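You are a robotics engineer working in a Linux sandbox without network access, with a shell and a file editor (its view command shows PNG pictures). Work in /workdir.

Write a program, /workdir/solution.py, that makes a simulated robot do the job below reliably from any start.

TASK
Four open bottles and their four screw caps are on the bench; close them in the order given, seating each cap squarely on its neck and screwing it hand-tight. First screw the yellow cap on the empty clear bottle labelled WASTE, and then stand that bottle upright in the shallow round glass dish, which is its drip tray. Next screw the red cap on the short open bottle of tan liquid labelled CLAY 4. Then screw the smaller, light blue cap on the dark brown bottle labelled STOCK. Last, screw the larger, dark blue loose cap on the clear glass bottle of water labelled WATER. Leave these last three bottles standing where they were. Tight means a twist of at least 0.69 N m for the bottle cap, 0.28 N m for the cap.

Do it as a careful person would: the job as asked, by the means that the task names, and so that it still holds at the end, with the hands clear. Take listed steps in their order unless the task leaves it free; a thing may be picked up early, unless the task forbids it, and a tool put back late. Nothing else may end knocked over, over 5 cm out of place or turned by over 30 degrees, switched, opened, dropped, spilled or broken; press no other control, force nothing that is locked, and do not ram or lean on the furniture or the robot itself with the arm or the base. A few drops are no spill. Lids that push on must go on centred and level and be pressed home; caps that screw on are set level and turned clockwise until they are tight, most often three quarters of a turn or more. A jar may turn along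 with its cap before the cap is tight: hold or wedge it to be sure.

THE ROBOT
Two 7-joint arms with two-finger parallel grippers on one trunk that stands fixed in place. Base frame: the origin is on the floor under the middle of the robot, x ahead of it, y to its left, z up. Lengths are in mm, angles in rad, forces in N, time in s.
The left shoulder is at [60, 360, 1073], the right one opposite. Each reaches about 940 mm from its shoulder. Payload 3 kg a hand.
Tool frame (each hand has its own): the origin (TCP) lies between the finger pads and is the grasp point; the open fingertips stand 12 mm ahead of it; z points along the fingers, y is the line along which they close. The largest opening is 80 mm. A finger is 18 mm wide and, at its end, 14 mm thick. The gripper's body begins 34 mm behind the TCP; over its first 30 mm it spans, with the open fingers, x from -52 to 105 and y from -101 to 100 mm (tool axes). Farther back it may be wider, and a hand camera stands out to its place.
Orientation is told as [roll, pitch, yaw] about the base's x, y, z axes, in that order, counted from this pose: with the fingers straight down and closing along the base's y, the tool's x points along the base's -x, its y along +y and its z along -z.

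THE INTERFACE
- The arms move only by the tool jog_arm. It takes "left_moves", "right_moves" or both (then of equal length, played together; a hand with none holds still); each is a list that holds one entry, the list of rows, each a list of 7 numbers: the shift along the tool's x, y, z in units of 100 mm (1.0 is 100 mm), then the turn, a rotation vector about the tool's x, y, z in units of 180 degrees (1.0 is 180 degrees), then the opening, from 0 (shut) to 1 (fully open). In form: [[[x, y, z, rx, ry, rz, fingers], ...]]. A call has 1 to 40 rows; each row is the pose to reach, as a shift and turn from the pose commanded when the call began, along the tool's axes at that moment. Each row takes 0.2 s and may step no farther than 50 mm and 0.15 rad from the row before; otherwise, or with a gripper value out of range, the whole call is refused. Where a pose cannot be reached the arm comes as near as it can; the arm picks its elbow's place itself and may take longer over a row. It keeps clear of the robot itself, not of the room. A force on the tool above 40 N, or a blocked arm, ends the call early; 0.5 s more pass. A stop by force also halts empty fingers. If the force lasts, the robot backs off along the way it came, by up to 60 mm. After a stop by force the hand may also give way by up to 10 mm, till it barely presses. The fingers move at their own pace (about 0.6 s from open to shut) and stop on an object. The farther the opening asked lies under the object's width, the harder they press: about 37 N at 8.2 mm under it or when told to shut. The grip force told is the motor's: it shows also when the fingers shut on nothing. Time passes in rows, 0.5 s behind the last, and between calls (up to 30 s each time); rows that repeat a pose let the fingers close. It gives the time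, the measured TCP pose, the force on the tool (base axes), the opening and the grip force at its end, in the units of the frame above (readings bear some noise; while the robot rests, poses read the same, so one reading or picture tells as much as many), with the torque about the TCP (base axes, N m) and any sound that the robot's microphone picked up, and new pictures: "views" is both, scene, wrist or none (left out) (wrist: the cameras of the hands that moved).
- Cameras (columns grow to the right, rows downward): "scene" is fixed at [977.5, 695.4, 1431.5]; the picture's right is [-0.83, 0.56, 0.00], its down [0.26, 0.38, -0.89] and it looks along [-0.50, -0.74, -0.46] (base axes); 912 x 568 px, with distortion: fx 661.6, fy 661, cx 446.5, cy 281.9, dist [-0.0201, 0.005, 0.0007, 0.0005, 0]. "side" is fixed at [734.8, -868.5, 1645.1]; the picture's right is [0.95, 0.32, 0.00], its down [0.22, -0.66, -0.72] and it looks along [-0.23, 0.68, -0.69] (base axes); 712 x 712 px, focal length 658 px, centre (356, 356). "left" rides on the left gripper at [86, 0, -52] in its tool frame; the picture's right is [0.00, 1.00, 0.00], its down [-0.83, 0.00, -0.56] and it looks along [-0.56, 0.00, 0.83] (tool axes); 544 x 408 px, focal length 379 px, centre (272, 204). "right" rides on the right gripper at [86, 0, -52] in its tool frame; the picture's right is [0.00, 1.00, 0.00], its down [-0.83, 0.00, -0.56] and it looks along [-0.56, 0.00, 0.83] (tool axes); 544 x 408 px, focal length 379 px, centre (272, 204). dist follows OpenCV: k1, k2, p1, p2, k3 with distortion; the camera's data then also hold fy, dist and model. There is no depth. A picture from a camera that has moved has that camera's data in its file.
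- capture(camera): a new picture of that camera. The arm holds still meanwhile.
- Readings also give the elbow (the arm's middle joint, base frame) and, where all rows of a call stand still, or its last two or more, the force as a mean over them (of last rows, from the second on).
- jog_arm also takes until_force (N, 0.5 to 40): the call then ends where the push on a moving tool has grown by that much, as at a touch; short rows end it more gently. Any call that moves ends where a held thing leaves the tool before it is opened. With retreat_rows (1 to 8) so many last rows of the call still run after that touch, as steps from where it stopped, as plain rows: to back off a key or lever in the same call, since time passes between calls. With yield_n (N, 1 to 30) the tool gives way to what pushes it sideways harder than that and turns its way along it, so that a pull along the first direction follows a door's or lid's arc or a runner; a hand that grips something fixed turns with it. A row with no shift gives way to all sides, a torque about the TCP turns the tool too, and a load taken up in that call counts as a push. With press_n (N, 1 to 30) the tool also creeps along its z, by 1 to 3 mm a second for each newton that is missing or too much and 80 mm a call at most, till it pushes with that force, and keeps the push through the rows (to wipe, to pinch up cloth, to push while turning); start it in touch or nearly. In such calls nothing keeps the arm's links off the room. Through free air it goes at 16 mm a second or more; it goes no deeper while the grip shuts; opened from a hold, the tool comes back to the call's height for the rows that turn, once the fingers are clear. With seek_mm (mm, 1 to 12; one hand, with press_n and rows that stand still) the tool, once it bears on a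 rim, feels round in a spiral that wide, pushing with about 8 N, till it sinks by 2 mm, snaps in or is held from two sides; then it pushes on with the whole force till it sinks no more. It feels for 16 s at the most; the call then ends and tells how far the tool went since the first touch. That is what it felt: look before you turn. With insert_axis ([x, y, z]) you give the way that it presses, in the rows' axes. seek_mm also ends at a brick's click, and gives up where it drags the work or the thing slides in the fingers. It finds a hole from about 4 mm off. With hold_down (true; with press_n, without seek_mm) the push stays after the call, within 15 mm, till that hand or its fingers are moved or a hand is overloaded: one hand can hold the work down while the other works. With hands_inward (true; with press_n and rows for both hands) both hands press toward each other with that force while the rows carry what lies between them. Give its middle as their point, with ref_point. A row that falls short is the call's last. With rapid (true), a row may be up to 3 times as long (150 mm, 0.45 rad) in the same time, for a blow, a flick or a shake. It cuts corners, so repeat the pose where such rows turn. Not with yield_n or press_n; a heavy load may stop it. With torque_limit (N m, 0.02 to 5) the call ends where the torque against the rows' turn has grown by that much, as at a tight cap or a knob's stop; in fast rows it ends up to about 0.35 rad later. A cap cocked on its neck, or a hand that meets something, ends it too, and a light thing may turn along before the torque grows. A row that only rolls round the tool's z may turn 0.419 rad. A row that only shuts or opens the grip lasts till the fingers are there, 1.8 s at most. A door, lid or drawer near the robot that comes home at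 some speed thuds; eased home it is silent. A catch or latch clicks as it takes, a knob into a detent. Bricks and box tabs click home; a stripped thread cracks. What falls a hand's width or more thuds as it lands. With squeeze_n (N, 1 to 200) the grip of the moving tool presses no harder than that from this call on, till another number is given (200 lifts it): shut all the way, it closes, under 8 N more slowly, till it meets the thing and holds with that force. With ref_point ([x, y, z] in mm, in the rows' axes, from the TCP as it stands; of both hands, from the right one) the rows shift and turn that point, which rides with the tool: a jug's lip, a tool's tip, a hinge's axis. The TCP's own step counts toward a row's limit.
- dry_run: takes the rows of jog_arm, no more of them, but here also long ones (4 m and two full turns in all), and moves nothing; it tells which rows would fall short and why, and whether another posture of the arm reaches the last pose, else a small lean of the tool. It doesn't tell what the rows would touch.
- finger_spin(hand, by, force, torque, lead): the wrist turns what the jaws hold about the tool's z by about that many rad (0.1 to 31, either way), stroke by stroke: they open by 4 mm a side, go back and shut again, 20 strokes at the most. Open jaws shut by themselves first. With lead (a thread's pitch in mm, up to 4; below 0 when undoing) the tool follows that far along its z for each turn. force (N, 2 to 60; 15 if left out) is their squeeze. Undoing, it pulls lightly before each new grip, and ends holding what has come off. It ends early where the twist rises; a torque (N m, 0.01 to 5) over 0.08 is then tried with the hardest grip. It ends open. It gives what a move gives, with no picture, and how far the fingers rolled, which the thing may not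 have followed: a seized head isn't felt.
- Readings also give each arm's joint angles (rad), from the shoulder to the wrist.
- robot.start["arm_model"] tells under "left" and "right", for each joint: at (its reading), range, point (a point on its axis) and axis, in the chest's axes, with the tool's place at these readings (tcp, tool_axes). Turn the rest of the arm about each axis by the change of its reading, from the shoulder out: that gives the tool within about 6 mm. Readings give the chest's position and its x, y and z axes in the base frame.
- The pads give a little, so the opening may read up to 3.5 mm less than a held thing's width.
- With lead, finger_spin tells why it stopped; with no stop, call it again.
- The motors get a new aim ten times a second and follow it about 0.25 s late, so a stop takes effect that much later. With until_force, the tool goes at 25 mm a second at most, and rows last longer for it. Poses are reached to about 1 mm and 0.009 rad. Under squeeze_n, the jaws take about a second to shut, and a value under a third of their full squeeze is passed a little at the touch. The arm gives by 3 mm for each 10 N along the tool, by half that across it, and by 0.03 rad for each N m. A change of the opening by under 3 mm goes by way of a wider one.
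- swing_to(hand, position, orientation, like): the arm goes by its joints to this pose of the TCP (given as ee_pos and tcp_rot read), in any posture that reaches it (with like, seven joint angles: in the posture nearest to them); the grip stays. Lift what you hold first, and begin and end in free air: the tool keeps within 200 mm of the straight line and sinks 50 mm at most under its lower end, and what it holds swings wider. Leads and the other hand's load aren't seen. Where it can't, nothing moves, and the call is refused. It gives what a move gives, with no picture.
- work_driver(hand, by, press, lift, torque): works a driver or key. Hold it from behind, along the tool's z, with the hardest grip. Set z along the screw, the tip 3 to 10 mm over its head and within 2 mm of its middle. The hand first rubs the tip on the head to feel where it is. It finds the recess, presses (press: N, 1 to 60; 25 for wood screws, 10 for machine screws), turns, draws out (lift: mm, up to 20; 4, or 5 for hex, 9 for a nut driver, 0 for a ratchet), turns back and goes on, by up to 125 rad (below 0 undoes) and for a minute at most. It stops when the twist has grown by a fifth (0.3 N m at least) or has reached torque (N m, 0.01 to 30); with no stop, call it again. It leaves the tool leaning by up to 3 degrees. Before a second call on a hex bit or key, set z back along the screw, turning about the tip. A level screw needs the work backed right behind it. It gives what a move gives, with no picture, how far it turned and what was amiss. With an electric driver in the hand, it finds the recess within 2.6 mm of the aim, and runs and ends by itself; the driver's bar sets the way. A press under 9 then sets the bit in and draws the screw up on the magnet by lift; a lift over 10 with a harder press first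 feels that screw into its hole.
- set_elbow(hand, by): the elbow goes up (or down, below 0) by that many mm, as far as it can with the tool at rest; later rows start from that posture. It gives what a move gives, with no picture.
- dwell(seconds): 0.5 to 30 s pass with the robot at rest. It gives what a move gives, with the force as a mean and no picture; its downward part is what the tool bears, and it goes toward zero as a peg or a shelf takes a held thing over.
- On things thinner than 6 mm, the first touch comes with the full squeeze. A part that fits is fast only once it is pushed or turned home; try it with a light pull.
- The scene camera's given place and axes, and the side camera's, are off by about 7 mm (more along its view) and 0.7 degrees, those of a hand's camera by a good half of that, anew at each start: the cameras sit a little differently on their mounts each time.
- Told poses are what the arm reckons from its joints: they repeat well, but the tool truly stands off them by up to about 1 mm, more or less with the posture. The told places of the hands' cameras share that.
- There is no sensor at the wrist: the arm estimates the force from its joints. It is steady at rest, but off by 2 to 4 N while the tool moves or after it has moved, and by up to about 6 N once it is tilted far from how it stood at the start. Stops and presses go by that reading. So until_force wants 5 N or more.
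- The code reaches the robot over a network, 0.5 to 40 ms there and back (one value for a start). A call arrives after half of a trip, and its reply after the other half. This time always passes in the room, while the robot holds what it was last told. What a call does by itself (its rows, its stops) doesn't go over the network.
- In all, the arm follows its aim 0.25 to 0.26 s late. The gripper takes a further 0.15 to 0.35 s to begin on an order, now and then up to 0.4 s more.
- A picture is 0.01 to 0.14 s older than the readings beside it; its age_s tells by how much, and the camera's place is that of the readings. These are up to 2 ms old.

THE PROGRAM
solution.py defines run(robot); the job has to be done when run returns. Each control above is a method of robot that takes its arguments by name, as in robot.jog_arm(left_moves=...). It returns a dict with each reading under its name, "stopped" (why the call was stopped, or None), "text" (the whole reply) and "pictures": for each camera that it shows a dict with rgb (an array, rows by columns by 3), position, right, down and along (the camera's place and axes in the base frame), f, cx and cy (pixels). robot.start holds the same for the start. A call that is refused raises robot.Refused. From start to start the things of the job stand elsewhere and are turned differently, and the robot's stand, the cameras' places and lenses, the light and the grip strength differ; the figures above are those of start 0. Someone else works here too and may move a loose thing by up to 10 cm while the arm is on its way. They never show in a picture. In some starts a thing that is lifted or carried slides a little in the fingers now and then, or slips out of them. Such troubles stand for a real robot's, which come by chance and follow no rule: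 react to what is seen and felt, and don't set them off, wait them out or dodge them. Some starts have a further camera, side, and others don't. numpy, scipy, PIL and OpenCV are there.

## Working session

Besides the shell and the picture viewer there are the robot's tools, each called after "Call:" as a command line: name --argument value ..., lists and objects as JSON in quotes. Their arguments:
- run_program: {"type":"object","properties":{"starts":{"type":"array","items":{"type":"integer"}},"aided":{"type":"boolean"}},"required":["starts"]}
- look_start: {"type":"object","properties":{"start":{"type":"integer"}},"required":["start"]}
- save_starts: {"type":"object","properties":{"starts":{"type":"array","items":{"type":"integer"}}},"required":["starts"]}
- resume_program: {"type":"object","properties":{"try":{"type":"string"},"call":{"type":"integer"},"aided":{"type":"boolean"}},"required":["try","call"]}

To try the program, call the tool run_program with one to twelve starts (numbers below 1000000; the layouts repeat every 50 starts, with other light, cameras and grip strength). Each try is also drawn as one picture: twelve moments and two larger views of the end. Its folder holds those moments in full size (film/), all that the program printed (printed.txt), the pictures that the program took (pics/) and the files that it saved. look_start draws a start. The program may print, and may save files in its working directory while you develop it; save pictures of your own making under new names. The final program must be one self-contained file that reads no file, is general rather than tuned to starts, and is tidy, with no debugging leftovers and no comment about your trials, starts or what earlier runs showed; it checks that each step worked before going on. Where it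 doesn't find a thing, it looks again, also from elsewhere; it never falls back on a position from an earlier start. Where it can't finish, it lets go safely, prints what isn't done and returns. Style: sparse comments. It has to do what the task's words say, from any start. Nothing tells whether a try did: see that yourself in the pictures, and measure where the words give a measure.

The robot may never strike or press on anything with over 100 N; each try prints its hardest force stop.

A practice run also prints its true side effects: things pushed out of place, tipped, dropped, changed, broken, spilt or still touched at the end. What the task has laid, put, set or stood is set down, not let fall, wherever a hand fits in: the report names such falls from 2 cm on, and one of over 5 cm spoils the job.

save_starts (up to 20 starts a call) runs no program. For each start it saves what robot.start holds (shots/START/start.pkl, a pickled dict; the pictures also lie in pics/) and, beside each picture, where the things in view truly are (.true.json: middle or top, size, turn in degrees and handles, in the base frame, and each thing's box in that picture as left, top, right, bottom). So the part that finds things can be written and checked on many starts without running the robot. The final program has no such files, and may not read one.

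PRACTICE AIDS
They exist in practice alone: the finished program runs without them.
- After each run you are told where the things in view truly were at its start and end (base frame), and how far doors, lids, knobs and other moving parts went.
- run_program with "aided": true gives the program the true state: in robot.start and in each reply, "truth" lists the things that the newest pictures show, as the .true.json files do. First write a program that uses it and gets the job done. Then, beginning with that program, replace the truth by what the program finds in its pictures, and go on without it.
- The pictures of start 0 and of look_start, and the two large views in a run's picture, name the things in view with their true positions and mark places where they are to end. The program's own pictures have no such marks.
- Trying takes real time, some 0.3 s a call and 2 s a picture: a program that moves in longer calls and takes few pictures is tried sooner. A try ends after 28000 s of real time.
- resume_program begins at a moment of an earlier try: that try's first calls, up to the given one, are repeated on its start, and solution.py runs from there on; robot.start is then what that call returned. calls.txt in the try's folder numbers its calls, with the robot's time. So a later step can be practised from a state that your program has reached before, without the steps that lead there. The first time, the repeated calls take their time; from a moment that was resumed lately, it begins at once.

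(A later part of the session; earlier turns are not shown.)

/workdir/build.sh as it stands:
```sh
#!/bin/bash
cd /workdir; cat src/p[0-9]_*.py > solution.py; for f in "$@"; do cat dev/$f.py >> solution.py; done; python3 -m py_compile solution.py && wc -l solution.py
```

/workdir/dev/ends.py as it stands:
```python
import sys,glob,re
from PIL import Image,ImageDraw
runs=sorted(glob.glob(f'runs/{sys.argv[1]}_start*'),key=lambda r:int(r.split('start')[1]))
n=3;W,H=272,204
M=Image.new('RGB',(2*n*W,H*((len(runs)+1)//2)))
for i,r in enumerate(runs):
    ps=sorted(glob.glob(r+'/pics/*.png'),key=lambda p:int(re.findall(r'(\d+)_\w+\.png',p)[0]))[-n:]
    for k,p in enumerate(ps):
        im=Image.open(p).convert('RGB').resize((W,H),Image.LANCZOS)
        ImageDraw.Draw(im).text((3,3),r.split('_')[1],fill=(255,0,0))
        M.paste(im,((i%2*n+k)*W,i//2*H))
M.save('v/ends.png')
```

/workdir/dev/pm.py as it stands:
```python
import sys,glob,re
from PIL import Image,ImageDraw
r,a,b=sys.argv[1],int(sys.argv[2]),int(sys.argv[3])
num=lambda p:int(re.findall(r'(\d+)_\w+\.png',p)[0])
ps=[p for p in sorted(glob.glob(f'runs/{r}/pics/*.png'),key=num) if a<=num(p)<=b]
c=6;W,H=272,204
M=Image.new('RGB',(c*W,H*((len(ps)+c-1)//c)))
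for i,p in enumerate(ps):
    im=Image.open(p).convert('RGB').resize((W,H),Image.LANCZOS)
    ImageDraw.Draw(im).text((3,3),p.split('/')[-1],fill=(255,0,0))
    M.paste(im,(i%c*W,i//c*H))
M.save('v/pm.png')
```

Call:
run_program --starts '[42,43,44,45,46,47,48,49,1031,1034,1037,1039]'

```text
start 42: the program ran to its end; ended at 833 s after 407 calls; force stops 0; side effects: none; picture: runs/037_start42/film.png
truly, at the start (base frame, mm): waste bottle middle [679.0, 142.0, 970.0], turned -3.0 degrees; petri dish middle [619.0, -476.0, 907.0], turned -130.0 degrees; sample bottle middle [793.0, 205.0, 957.0], turned 31.0 degrees; lab bottle middle [717.0, -11.0, 968.0], turned 137.0 degrees; water bottle middle [693.0, -283.0, 970.0], turned 122.0 degrees; bottle cap middle [630.0, 280.0, 915.0], turned -90.0 degrees; long capillary tube middle [873.0, -346.0, 1072.0]; medium capillary tube middle [900.0, -230.0, 1072.0]; bottle cap middle [700.0, 360.0, 913.0], turned -90.0 degrees; green capillary tube middle [884.0, -293.0, 1037.0]; bottle cap middle [620.0, -180.0, 913.0], turned -90.0 degrees; gas manifold middle [871.0, -215.0, 994.0], turned -90.0 degrees; vial head middle [911.0, -247.0, 1000.0], turned -90.0 degrees; cap middle [620.0, -60.0, 913.0], turned -90.0 degrees; vial head middle [897.0, -307.0, 995.0], turned -90.0 degrees; vial head middle [886.0, -368.0, 995.0], turned -90.0 degrees
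truly, at the end (base frame, mm): waste bottle middle [618.0, -476.0, 974.0], turned -56.0 degrees; petri dish middle [619.0, -476.0, 907.0], turned -130.0 degrees; sample bottle middle [792.0, 203.0, 957.0], turned 11.0 degrees; lab bottle middle [715.0, -11.0, 968.0], turned 136.0 degrees; water bottle middle [691.0, -283.0, 970.0], turned 121.0 degrees; bottle cap middle [618.0, -476.0, 1034.0], turned -102.0 degrees
truly, parts that move: centrifuge mains switch turns from -12 (shut) to 12 (open) degrees: -12 at the start, -12 to -12 on the way, -12 at the end; top drawer slides from 0 (shut) to 475 (open) mm: 0 at the start, 0 to 0 on the way, 0 at the end
The yellow cap is tight at about 1.55 N m.
Trying again: the WASTE bottle slipped out of the fingers.
The red cap is tight at about 1.41 N m.
The light blue cap is tight at about 0.74 N m.
The dark blue cap is tight at about 1.15 N m.
All four bottles are closed.

start 43: the program ran to its end; ended at 1127 s after 673 calls; force stops 0; side effects: none; picture: runs/037_start43/film.png
truly, at the start (base frame, mm): waste bottle middle [633.0, 108.0, 970.0], turned -156.0 degrees; petri dish middle [715.0, -373.0, 907.0], turned -117.0 degrees; sample bottle middle [820.0, 129.0, 957.0], turned -56.0 degrees; lab bottle middle [832.0, 9.0, 968.0], turned -49.0 degrees; water bottle middle [797.0, -244.0, 970.0], turned -132.0 degrees; bottle cap middle [670.0, -230.0, 913.0], turned -90.0 degrees; cap middle [670.0, -110.0, 913.0], turned -90.0 degrees; long capillary tube middle [923.0, -396.0, 1072.0]; green capillary tube middle [934.0, -343.0, 1037.0]; medium capillary tube middle [950.0, -279.0, 1072.0]; gas manifold middle [922.0, -265.0, 994.0], turned -90.0 degrees; bottle cap middle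 [680.0, 230.0, 915.0], turned -90.0 degrees; vial head middle [937.0, -418.0, 995.0], turned -90.0 degrees; vial head middle [947.0, -357.0, 995.0], turned -90.0 degrees; vial head middle [961.0, -296.0, 1000.0], turned -90.0 degrees; glass vial middle [937.0, -419.0, 958.0], turned -90.0 degrees
truly, at the end (base frame, mm): waste bottle middle [715.0, -373.0, 974.0], turned 163.0 degrees; petri dish middle [715.0, -373.0, 907.0], turned -117.0 degrees; sample bottle middle [818.0, 128.0, 957.0], turned -59.0 degrees; lab bottle middle [831.0, 6.0, 968.0], turned -55.0 degrees; water bottle middle [805.0, -247.0, 970.0], turned -138.0 degrees
truly, parts that move: centrifuge mains switch turns from -12 (shut) to 12 (open) degrees: -12 at the start, -12 to -12 on the way, -12 at the end; top drawer slides from 0 (shut) to 475 (open) mm: 0 at the start, 0 to 0 on the way, 0 at the end
The yellow cap is tight at about 0.91 N m.
The red cap is tight at about 1.07 N m.
The light blue cap is tight at about 1.27 N m.
The dark blue cap is tight at about 1.06 N m.
All four bottles are closed.

start 44: the program ran to its end; ended at 811 s after 393 calls; force stops 0; side effects: none; picture: runs/037_start44/film.png
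truly, at the start (base frame, mm): waste bottle middle [601.0, 119.0, 970.0], turned 73.0 degrees; petri dish middle [623.0, -492.0, 907.0], turned -148.0 degrees; sample bottle middle [783.0, 88.0, 957.0], turned -64.0 degrees; lab bottle middle [748.0, -36.0, 968.0], turned 9.0 degrees; water bottle middle [736.0, -247.0, 970.0], turned -151.0 degrees; bottle cap middle [620.0, -230.0, 913.0], turned -90.0 degrees; cap middle [620.0, -110.0, 913.0], turned -90.0 degrees; long capillary tube middle [873.0, -396.0, 1072.0]; medium capillary tube middle [900.0, -280.0, 1072.0]; green capillary tube middle [884.0, -343.0, 1037.0]; gas manifold middle [871.0, -265.0, 994.0], turned -90.0 degrees; vial head middle [897.0, -357.0, 995.0], turned -90.0 degrees; vial head middle [911.0, -297.0, 1000.0], turned -90.0 degrees; vial head middle [886.0, -418.0, 995.0], turned -90.0 degrees; vial head middle [919.0, -233.0, 998.0], turned -90.0 degrees; glass vial middle [898.0, -358.0, 958.0], turned -90.0 degrees
truly, at the end (base frame, mm): waste bottle middle [622.0, -492.0, 974.0], turned 14.0 degrees; petri dish middle [623.0, -492.0, 907.0], turned -148.0 degrees; sample bottle middle [783.0, 88.0, 957.0], turned -68.0 degrees; lab bottle middle [746.0, -32.0, 968.0], turned 10.0 degrees; water bottle middle [736.0, -244.0, 970.0], turned -154.0 degrees; bottle cap middle [622.0, -492.0, 1034.0], turned -118.0 degrees
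truly, parts that move: centrifuge mains switch turns from -12 (shut) to 12 (open) degrees: -12 at the start, -12 to -12 on the way, -12 at the end; top drawer slides from 0 (shut) to 475 (open) mm: 0 at the start, 0 to 0 on the way, 0 at the end
The yellow cap is tight at about 1.44 N m.
The red cap is tight at about 1.17 N m.
The light blue cap is tight at about 0.51 N m.
The dark blue cap is tight at about 0.99 N m.
All four bottles are closed.

start 45: the program ran to its end; ended at 780 s after 403 calls; force stops 0; side effects: none; picture: runs/037_start45/film.png
truly, at the start (base frame, mm): waste bottle middle [624.0, -26.0, 970.0], turned -152.0 degrees; petri dish middle [727.0, -167.0, 907.0], turned -114.0 degrees; sample bottle middle [654.0, 97.0, 957.0], turned 30.0 degrees; lab bottle middle [787.0, 54.0, 968.0], turned 103.0 degrees; water bottle middle [599.0, -325.0, 970.0], turned 1.0 degrees; bottle cap middle [630.0, 230.0, 915.0], turned -90.0 degrees; bottle cap middle [700.0, 310.0, 913.0], turned -90.0 degrees; bottle cap middle [620.0, -230.0, 913.0], turned -90.0 degrees; long capillary tube middle [873.0, -396.0, 1072.0]; medium capillary tube middle [900.0, -279.0, 1072.0]; cap middle [620.0, -110.0, 913.0], turned -90.0 degrees; green capillary tube middle [884.0, -343.0, 1037.0]; gas manifold middle [872.0, -265.0, 994.0], turned -90.0 degrees; vial head middle [911.0, -296.0, 1000.0], turned -90.0 degrees; vial head middle [897.0, -357.0, 995.0], turned -90.0 degrees; tube cap middle [939.0, 270.0, 966.0], turned -90.0 degrees
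truly, at the end (base frame, mm): waste bottle middle [726.0, -168.0, 974.0], turned 173.0 degrees; petri dish middle [727.0, -167.0, 907.0], turned -114.0 degrees; sample bottle middle [652.0, 94.0, 957.0], turned 20.0 degrees; lab bottle middle [785.0, 50.0, 968.0], turned 97.0 degrees; water bottle middle [597.0, -326.0, 970.0], turned -10.0 degrees
truly, parts that move: centrifuge mains switch turns from -12 (shut) to 12 (open) degrees: -12 at the start, -12 to -12 on the way, -12 at the end; top drawer slides from 0 (shut) to 475 (open) mm: 0 at the start, 0 to 0 on the way, 0 at the end
The yellow cap is tight at about 1.16 N m.
The red cap is tight at about 1.31 N m.
The light blue cap is tight at about 0.62 N m.
The dark blue cap is tight at about 1.14 N m.
All four bottles are closed.

start 46: the program ran to its end; ended at 774 s after 381 calls; force stops 0; side effects: none; picture: runs/037_start46/film.png
truly, at the start (base frame, mm): waste bottle middle [600.0, 24.0, 970.0], turned 108.0 degrees; petri dish middle [627.0, -455.0, 907.0], turned 74.0 degrees; sample bottle middle [620.0, 154.0, 957.0], turned 173.0 degrees; lab bottle middle [750.0, 122.0, 968.0], turned -5.0 degrees; water bottle middle [711.0, -48.0, 970.0], turned -174.0 degrees; bottle cap middle [630.0, 280.0, 915.0], turned -90.0 degrees; bottle cap middle [620.0, -180.0, 913.0], turned -90.0 degrees; cap middle [620.0, -60.0, 913.0], turned -90.0 degrees; bottle cap middle [700.0, 360.0, 913.0], turned -90.0 degrees; green capillary tube middle [884.0, -293.0, 1037.0]
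truly, at the end (base frame, mm): waste bottle middle [626.0, -455.0, 974.0], turned 59.0 degrees; petri dish middle [627.0, -455.0, 907.0], turned 74.0 degrees; sample bottle middle [621.0, 162.0, 957.0], turned 172.0 degrees; lab bottle middle [753.0, 120.0, 968.0], turned -13.0 degrees; water bottle middle [712.0, -49.0, 970.0], turned -176.0 degrees; bottle cap middle [626.0, -455.0, 1034.0], turned -111.0 degrees
truly, parts that move: top drawer slides from 0 (shut) to 475 (open) mm: 0 at the start, 0 to 0 on the way, 0 at the end
The yellow cap is tight at about 1.35 N m.
The red cap is tight at about 1.26 N m.
The light blue cap is tight at about 0.54 N m.
The dark blue cap is tight at about 1.06 N m.
All four bottles are closed.

start 47: the program ran to its end; ended at 851 s after 437 calls; force stops 0; side effects: none; picture: runs/037_start47/film.png
truly, at the start (base frame, mm): waste bottle middle [641.0, -8.0, 970.0], turned -2.0 degrees; petri dish middle [612.0, -329.0, 907.0], turned 71.0 degrees; sample bottle middle [773.0, 124.0, 957.0], turned 144.0 degrees; lab bottle middle [738.0, -139.0, 968.0], turned -43.0 degrees; water bottle middle [747.0, -336.0, 970.0], turned 157.0 degrees; bottle cap middle [620.0, -230.0, 913.0], turned -90.0 degrees; cap middle [620.0, -110.0, 913.0], turned -90.0 degrees; medium capillary tube middle [900.0, -280.0, 1072.0]; bottle cap middle [630.0, 230.0, 915.0], turned -90.0 degrees; long capillary tube middle [873.0, -396.0, 1072.0]; green capillary tube middle [884.0, -343.0, 1037.0]; gas manifold middle [871.0, -265.0, 994.0], turned -90.0 degrees; vial head middle [911.0, -297.0, 1000.0], turned -90.0 degrees; vial head middle [919.0, -233.0, 998.0], turned -90.0 degrees; vial head middle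 [897.0, -357.0, 995.0], turned -90.0 degrees; glass vial middle [909.0, -296.0, 958.0], turned -90.0 degrees
truly, at the end (base frame, mm): waste bottle middle [612.0, -330.0, 974.0], turned -33.0 degrees; petri dish middle [612.0, -329.0, 907.0], turned 71.0 degrees; sample bottle middle [764.0, 129.0, 957.0], turned 133.0 degrees; lab bottle middle [738.0, -139.0, 968.0], turned -44.0 degrees; water bottle middle [746.0, -337.0, 970.0], turned 156.0 degrees
truly, parts that move: centrifuge mains switch turns from -12 (shut) to 12 (open) degrees: -12 at the start, -12 to -12 on the way, -12 at the end; pressure knob turns from 0 (shut) to 270 (open) degrees: 135 at the start, 135 to 135 on the way, 135 at the end
The yellow cap is tight at about 1.16 N m.
The red cap is tight at about 1.17 N m.
The light blue cap is tight at about 0.75 N m.
The dark blue cap is tight at about 1.06 N m.
All four bottles are closed.

start 48: the program ran to its end; ended at 812 s after 399 calls; force stops 0; side effects: none; picture: runs/037_start48/film.png
truly, at the start (base frame, mm): waste bottle middle [612.0, 19.0, 970.0], turned -106.0 degrees; petri dish middle [659.0, -285.0, 907.0], turned -93.0 degrees; sample bottle middle [704.0, 189.0, 957.0], turned 41.0 degrees; lab bottle middle [732.0, 69.0, 968.0], turned 23.0 degrees; water bottle middle [726.0, -86.0, 970.0], turned -111.0 degrees; bottle cap middle [630.0, 280.0, 915.0], turned -90.0 degrees; bottle cap middle [620.0, -180.0, 913.0], turned -90.0 degrees; cap middle [620.0, -60.0, 913.0], turned -90.0 degrees; bottle cap middle [700.0, 360.0, 913.0], turned -90.0 degrees; green capillary tube middle [884.0, -293.0, 1037.0]; gas manifold middle [871.0, -215.0, 994.0], turned -90.0 degrees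; vial head middle [911.0, -247.0, 1000.0], turned -90.0 degrees; vial head middle [919.0, -183.0, 998.0], turned -90.0 degrees; vial head middle [897.0, -307.0, 995.0], turned -90.0 degrees; glass vial middle [909.0, -246.0, 958.0], turned -90.0 degrees; vial head middle [886.0, -368.0, 995.0], turned -90.0 degrees
truly, at the end (base frame, mm): waste bottle middle [655.0, -285.0, 974.0], turned -131.0 degrees; petri dish middle [659.0, -285.0, 907.0], turned -93.0 degrees; sample bottle middle [706.0, 187.0, 957.0], turned 35.0 degrees; lab bottle middle [732.0, 67.0, 968.0], turned 23.0 degrees; water bottle middle [725.0, -86.0, 970.0], turned -113.0 degrees
truly, parts that move: centrifuge mains switch turns from -12 (shut) to 12 (open) degrees: -12 at the start, -12 to -12 on the way, -12 at the end; top drawer slides from 0 (shut) to 475 (open) mm: 0 at the start, 0 to 0 on the way, 0 at the end
Trying again: the yellow cap slipped out of the fingers.
The yellow cap is tight at about 1.34 N m.
The red cap is tight at about 1.02 N m.
The light blue cap is tight at about 0.54 N m.
The dark blue cap is tight at about 1.03 N m.
All four bottles are closed.

start 49: the program ran to its end; ended at 818 s after 413 calls; force stops 0; side effects: none; picture: runs/037_start49/film.png
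truly, at the start (base frame, mm): waste bottle middle [630.0, 111.0, 970.0], turned 180.0 degrees; petri dish middle [793.0, -535.0, 907.0], turned 2.0 degrees; sample bottle middle [725.0, 207.0, 957.0], turned 159.0 degrees; lab bottle middle [733.0, 72.0, 968.0], turned -129.0 degrees; water bottle middle [767.0, -72.0, 970.0], turned 176.0 degrees; bottle cap middle [620.0, -180.0, 913.0], turned -90.0 degrees; cap middle [620.0, -60.0, 913.0], turned -90.0 degrees; bottle cap middle [630.0, 280.0, 915.0], turned -90.0 degrees; bottle cap middle [700.0, 360.0, 913.0], turned -90.0 degrees; medium capillary tube middle [900.0, -230.0, 1072.0]; long capillary tube middle [873.0, -346.0, 1072.0]; green capillary tube middle [884.0, -293.0, 1037.0]; gas manifold middle [871.0, -215.0, 994.0], turned -90.0 degrees
truly, at the end (base frame, mm): waste bottle middle [794.0, -529.0, 974.0], turned 122.0 degrees; petri dish middle [793.0, -534.0, 907.0], turned 3.0 degrees; sample bottle middle [724.0, 208.0, 957.0], turned 144.0 degrees; lab bottle middle [663.0, 17.0, 968.0], turned -134.0 degrees; water bottle middle [769.0, -72.0, 970.0], turned 179.0 degrees
truly, parts that move: centrifuge mains switch turns from -12 (shut) to 12 (open) degrees: -12 at the start, -12 to -12 on the way, -12 at the end; centrifuge lid turns from 0 (shut) to 100 (open) degrees: -0 at the start, -0 to -0 on the way, -0 at the end; top drawer slides from 0 (shut) to 475 (open) mm: 0 at the start, 0 to 0 on the way, 0 at the end
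The yellow cap is tight at about 1.18 N m.
The red cap is tight at about 1.40 N m.
The light blue cap is tight at about 0.51 N m.
The dark blue cap is tight at about 1.17 N m.
Trying again: the WATER bottle did not come along with the hand.
All four bottles are closed.

start 1031: the program ran to its end; ended at 833 s after 410 calls; force stops 0; side effects: none; picture: runs/037_start1031/film.png
truly, at the start (base frame, mm): waste bottle middle [592.0, -3.0, 970.0], turned 80.0 degrees; petri dish middle [673.0, -355.0, 907.0], turned 66.0 degrees; sample bottle middle [791.0, 93.0, 957.0], turned 119.0 degrees; lab bottle middle [783.0, -54.0, 968.0], turned -14.0 degrees; water bottle middle [714.0, -221.0, 970.0], turned 126.0 degrees; bottle cap middle [630.0, 230.0, 915.0], turned -90.0 degrees; bottle cap middle [620.0, -230.0, 913.0], turned -90.0 degrees; cap middle [620.0, -110.0, 913.0], turned -90.0 degrees; bottle cap middle [700.0, 310.0, 913.0], turned -90.0 degrees
truly, at the end (base frame, mm): waste bottle middle [672.0, -355.0, 974.0], turned 33.0 degrees; petri dish middle [673.0, -355.0, 907.0], turned 66.0 degrees; sample bottle middle [791.0, 90.0, 957.0], turned 94.0 degrees; lab bottle middle [783.0, -54.0, 968.0], turned -16.0 degrees; water bottle middle [713.0, -220.0, 970.0], turned 124.0 degrees
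truly, parts that move: centrifuge mains switch turns from -12 (shut) to 12 (open) degrees: -12 at the start, -12 to -12 on the way, -12 at the end; top drawer slides from 0 (shut) to 475 (open) mm: 0 at the start, 0 to 0 on the way, 0 at the end
The yellow cap is tight at about 1.21 N m.
The red cap is tight at about 1.19 N m.
The light blue cap is tight at about 0.73 N m.
The dark blue cap is tight at about 1.04 N m.
All four bottles are closed.

start 1034: the program ran to its end; ended at 803 s after 423 calls; force stops 0; side effects: none; picture: runs/037_start1034/film.png
truly, at the start (base frame, mm): waste bottle middle [580.0, -5.0, 970.0], turned -124.0 degrees; petri dish middle [694.0, -447.0, 907.0], turned 6.0 degrees; sample bottle middle [743.0, 90.0, 957.0], turned -52.0 degrees; lab bottle middle [716.0, -39.0, 968.0], turned -54.0 degrees; water bottle middle [683.0, -147.0, 970.0], turned -94.0 degrees; bottle cap middle [580.0, 180.0, 915.0], turned -90.0 degrees; bottle cap middle [650.0, 260.0, 913.0], turned -90.0 degrees; bottle cap middle [570.0, -280.0, 913.0], turned -90.0 degrees; cap middle [570.0, -160.0, 913.0], turned -90.0 degrees; tube cap middle [889.0, 220.0, 966.0], turned -90.0 degrees; tube cap middle [889.0, 260.0, 966.0], turned -90.0 degrees; tube cap middle [889.0, 300.0, 966.0], turned -90.0 degrees; tube cap middle [889.0, 340.0, 966.0], turned -90.0 degrees; centrifuge mains switch middle [746.0, 485.0, 941.0], turned to -12.0 degrees (shut -12.0, open 12.0); sample tube middle [889.0, 220.0, 936.0], turned -90.0 degrees; sample tube middle [889.0, 260.0, 936.0], turned -90.0 degrees
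truly, at the end (base frame, mm): waste bottle middle [694.0, -448.0, 974.0], turned -177.0 degrees; petri dish middle [694.0, -447.0, 907.0], turned 6.0 degrees; sample bottle middle [738.0, 88.0, 957.0], turned -56.0 degrees; lab bottle middle [716.0, -37.0, 968.0], turned -55.0 degrees; water bottle middle [682.0, -146.0, 970.0], turned -100.0 degrees; centrifuge mains switch middle [746.0, 485.0, 941.0], turned to -12.0 degrees (shut -12.0, open 12.0)
truly, parts that move: centrifuge mains switch turns from -12 (shut) to 12 (open) degrees: -12 at the start, -12 to -12 on the way, -12 at the end; centrifuge stop button slides from 0 (shut) to 3 (open) mm: -0 at the start, -0 to -0 on the way, -0 at the end; centrifuge lid turns from 0 (shut) to 100 (open) degrees: -0 at the start, -0 to -0 on the way, -0 at the end; centrifuge start button slides from 0 (shut) to 3 (open) mm: -0 at the start, -0 to -0 on the way, -0 at the end
The yellow cap is tight at about 1.08 N m.
The red cap is tight at about 1.20 N m.
The light blue cap is tight at about 0.59 N m.
The dark blue cap is tight at about 1.02 N m.
All four bottles are closed.

start 1037: the program ran to its end; ended at 895 s after 453 calls; force stops 0; side effects: none; picture: runs/037_start1037/film.png
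truly, at the start (base frame, mm): waste bottle middle [639.0, -50.0, 970.0], turned -44.0 degrees; petri dish middle [661.0, -563.0, 907.0], turned -48.0 degrees; sample bottle middle [786.0, 76.0, 957.0], turned -75.0 degrees; lab bottle middle [777.0, -26.0, 968.0], turned -138.0 degrees; water bottle middle [802.0, -197.0, 970.0], turned 170.0 degrees; bottle cap middle [680.0, 180.0, 915.0], turned -90.0 degrees; bottle cap middle [750.0, 260.0, 913.0], turned -90.0 degrees; bottle cap middle [670.0, -280.0, 913.0], turned -90.0 degrees; cap middle [670.0, -160.0, 913.0], turned -90.0 degrees; tube cap middle [989.0, 220.0, 966.0], turned -90.0 degrees; tube cap middle [989.0, 260.0, 966.0], turned -90.0 degrees; tube cap middle [989.0, 300.0, 966.0], turned -90.0 degrees; centrifuge mains switch middle [846.0, 485.0, 941.0], turned to -12.0 degrees (shut -12.0, open 12.0)
truly, at the end (base frame, mm): waste bottle middle [659.0, -563.0, 974.0], turned -93.0 degrees; petri dish middle [661.0, -563.0, 907.0], turned -48.0 degrees; sample bottle middle [784.0, 77.0, 957.0], turned -89.0 degrees; lab bottle middle [776.0, -24.0, 968.0], turned -142.0 degrees; water bottle middle [802.0, -197.0, 970.0], turned 168.0 degrees; bottle cap middle [659.0, -563.0, 1034.0], turned -94.0 degrees
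truly, parts that move: centrifuge mains switch turns from -12 (shut) to 12 (open) degrees: -12 at the start, -12 to -12 on the way, -12 at the end; top drawer slides from 0 (shut) to 475 (open) mm: 0 at the start, 0 to 0 on the way, 0 at the end
The yellow cap is tight at about 1.22 N m.
The red cap is tight at about 1.18 N m.
The light blue cap is tight at about 0.64 N m.
The dark blue cap is tight at about 1.15 N m.
All four bottles are closed.

start 1039: the program ran to its end; ended at 879 s after 457 calls; force stops 0; side effects: none; picture: runs/037_start1039/film.png
truly, at the start (base frame, mm): waste bottle middle [684.0, 129.0, 970.0], turned -106.0 degrees; petri dish middle [673.0, -326.0, 907.0], turned 14.0 degrees; sample bottle middle [787.0, 169.0, 957.0], turned -67.0 degrees; lab bottle middle [763.0, 10.0, 968.0], turned 19.0 degrees; water bottle middle [670.0, 35.0, 970.0], turned 91.0 degrees; bottle cap middle [680.0, 280.0, 915.0], turned -90.0 degrees; bottle cap middle [670.0, -180.0, 913.0], turned -90.0 degrees; cap middle [670.0, -60.0, 913.0], turned -90.0 degrees; bottle cap middle [750.0, 360.0, 913.0], turned -90.0 degrees; medium capillary tube middle [950.0, -230.0, 1072.0]; tube cap middle [989.0, 320.0, 966.0], turned -90.0 degrees
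truly, at the end (base frame, mm): waste bottle middle [672.0, -327.0, 974.0], turned -143.0 degrees; petri dish middle [673.0, -326.0, 907.0], turned 14.0 degrees; sample bottle middle [789.0, 169.0, 957.0], turned -72.0 degrees; lab bottle middle [765.0, 9.0, 968.0], turned 8.0 degrees; water bottle middle [667.0, 34.0, 970.0], turned 88.0 degrees
truly, parts that move: centrifuge mains switch turns from -12 (shut) to 12 (open) degrees: -12 at the start, -12 to -12 on the way, -12 at the end; top drawer slides from 0 (shut) to 475 (open) mm: 0 at the start, 0 to 0 on the way, 0 at the end
The yellow cap is tight at about 1.14 N m.
The red cap is tight at about 1.32 N m.
The light blue cap is tight at about 0.53 N m.
The dark blue cap is tight at about 0.92 N m.
All four bottles are closed.
```

```bash
cd /workdir && ls runs/037_start49/pics/*.png | xargs -n1 basename | sed 's/.png//' | tr '\n' ' '; python3 dev/pm.py 037_start49 215 999; python3 dev/ends.py 037
```

```text
000_left 000_right 000_scene 000_side 003_left 006_left 008_left 011_left 015_right 017_right 020_right 022_right 025_right 028_right 030_right 036_left 038_left 041_left 043_left 046_left 050_left 052_left 055_left 061_left 079_left 082_left 088_right 133_left 135_left 139_left 142_right 146_right 150_right 156_right 162_right 166_right 171_left 176_left 192_left 198_right 257_left 260_left 263_left 268_left 283_left 287_right 332_left 334_left 338_right 342_right 359_left 363_right 368_right 371_right 376_right 381_left 419_right 421_right 424_right 428_right 435_right 437_right 439_right 443_right 447_right 453_right 455_right 459_left 461_left 
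```

View /workdir/v/pm.png

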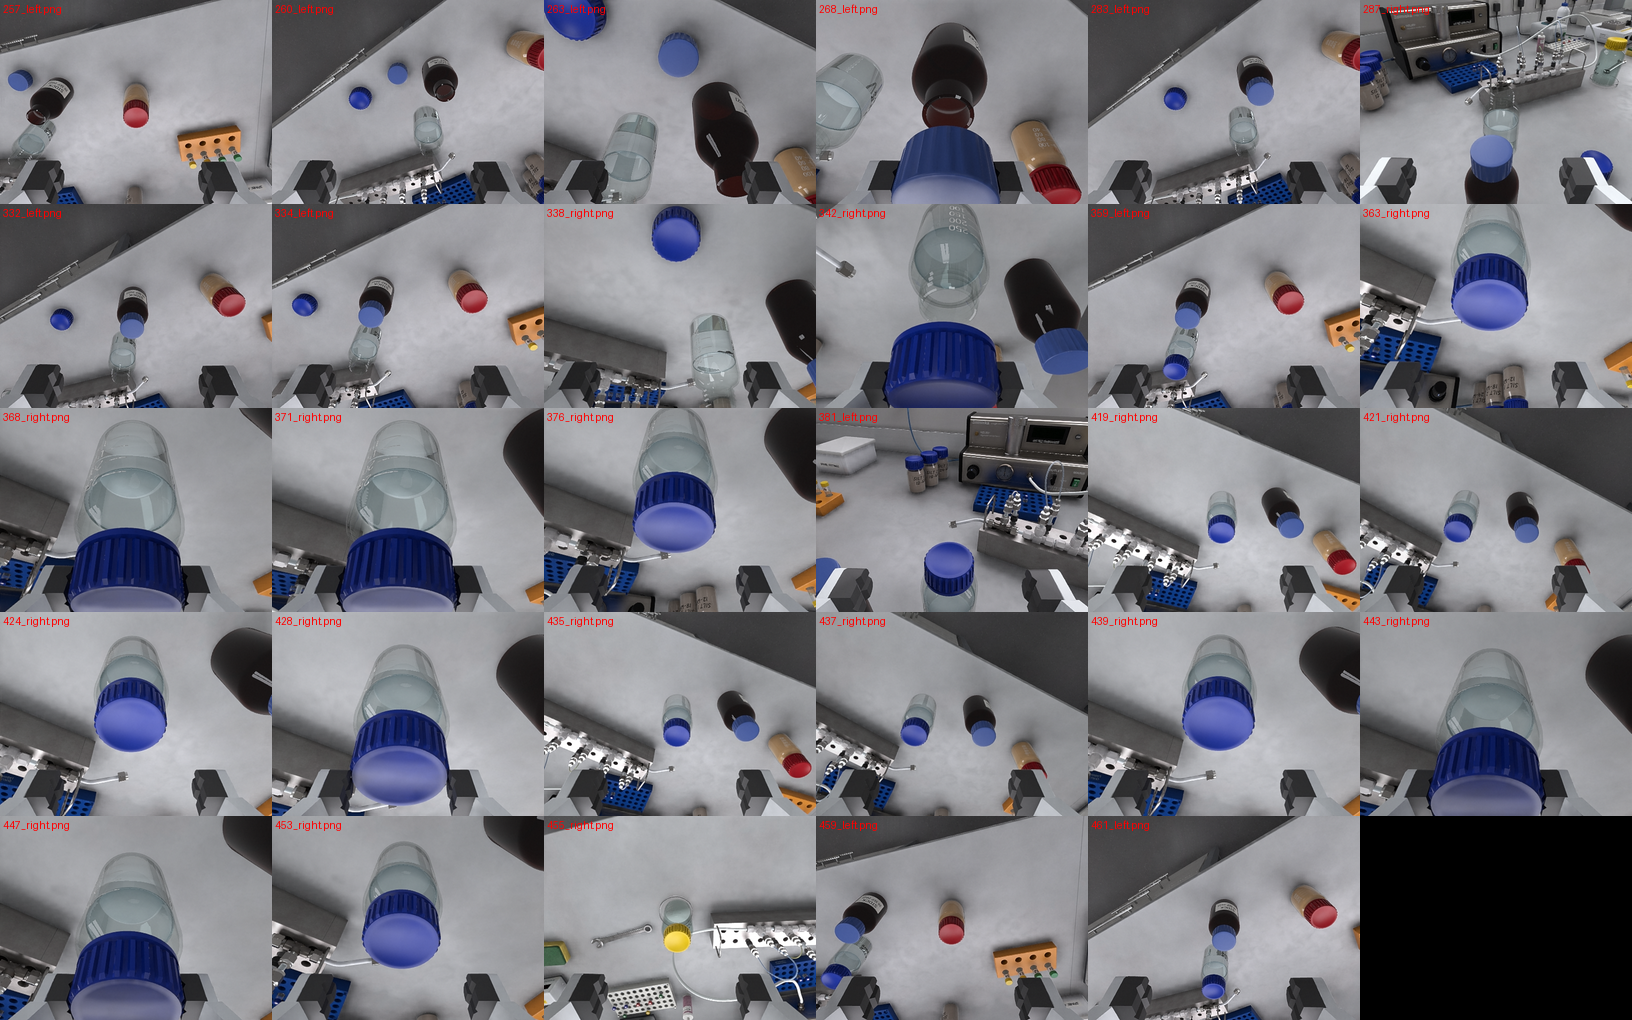

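```bash
cd /workdir && python3 dev/pm.py 037_start49 0 61; ./build.sh dbg
```

```text
2000 solution.py
```

View /workdir/v/pm.png

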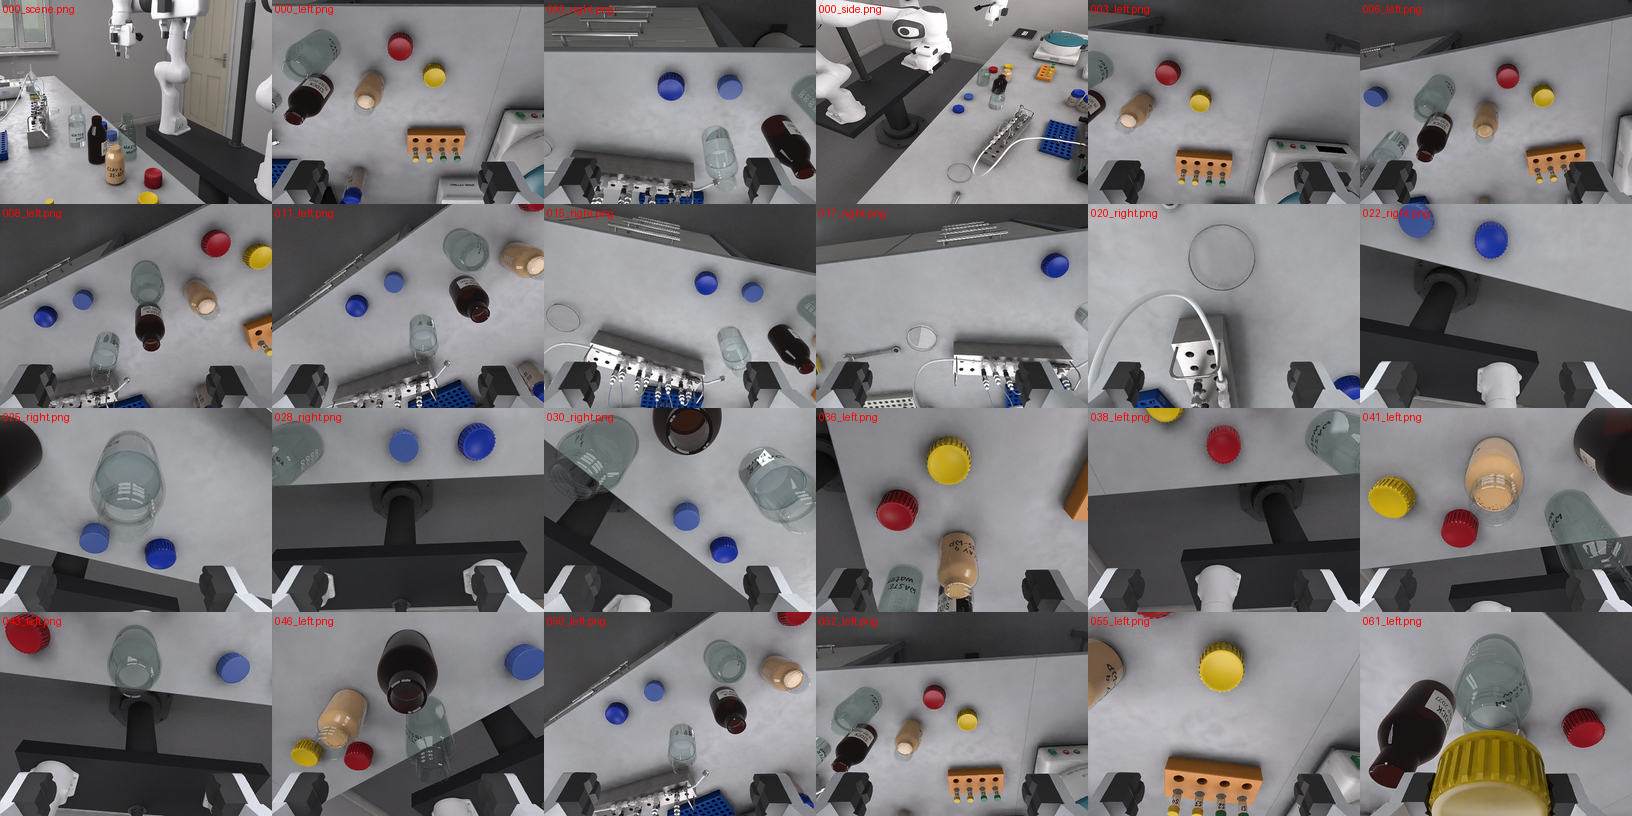

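View /workdir/v/ends.png

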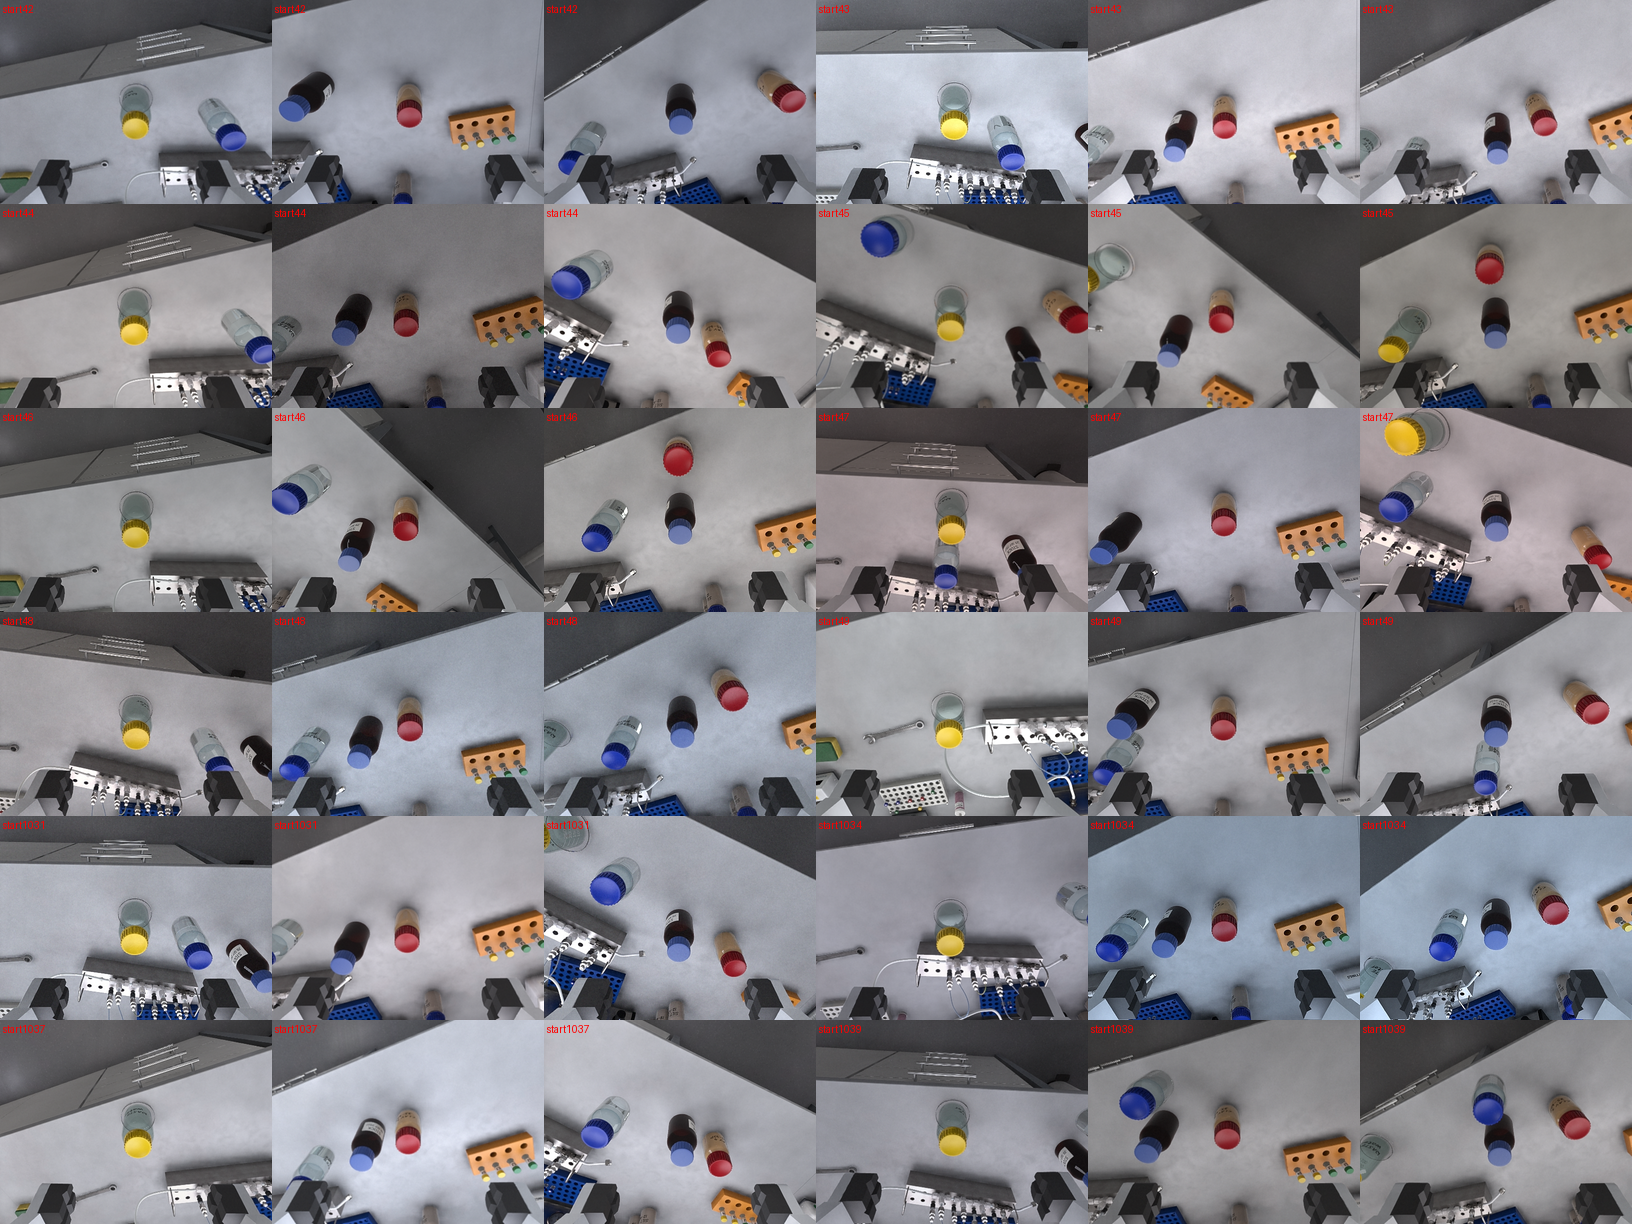

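```bash
cd /workdir && python3 dev/pm.py 037_start49 79 260
```

```text
(no output)
```

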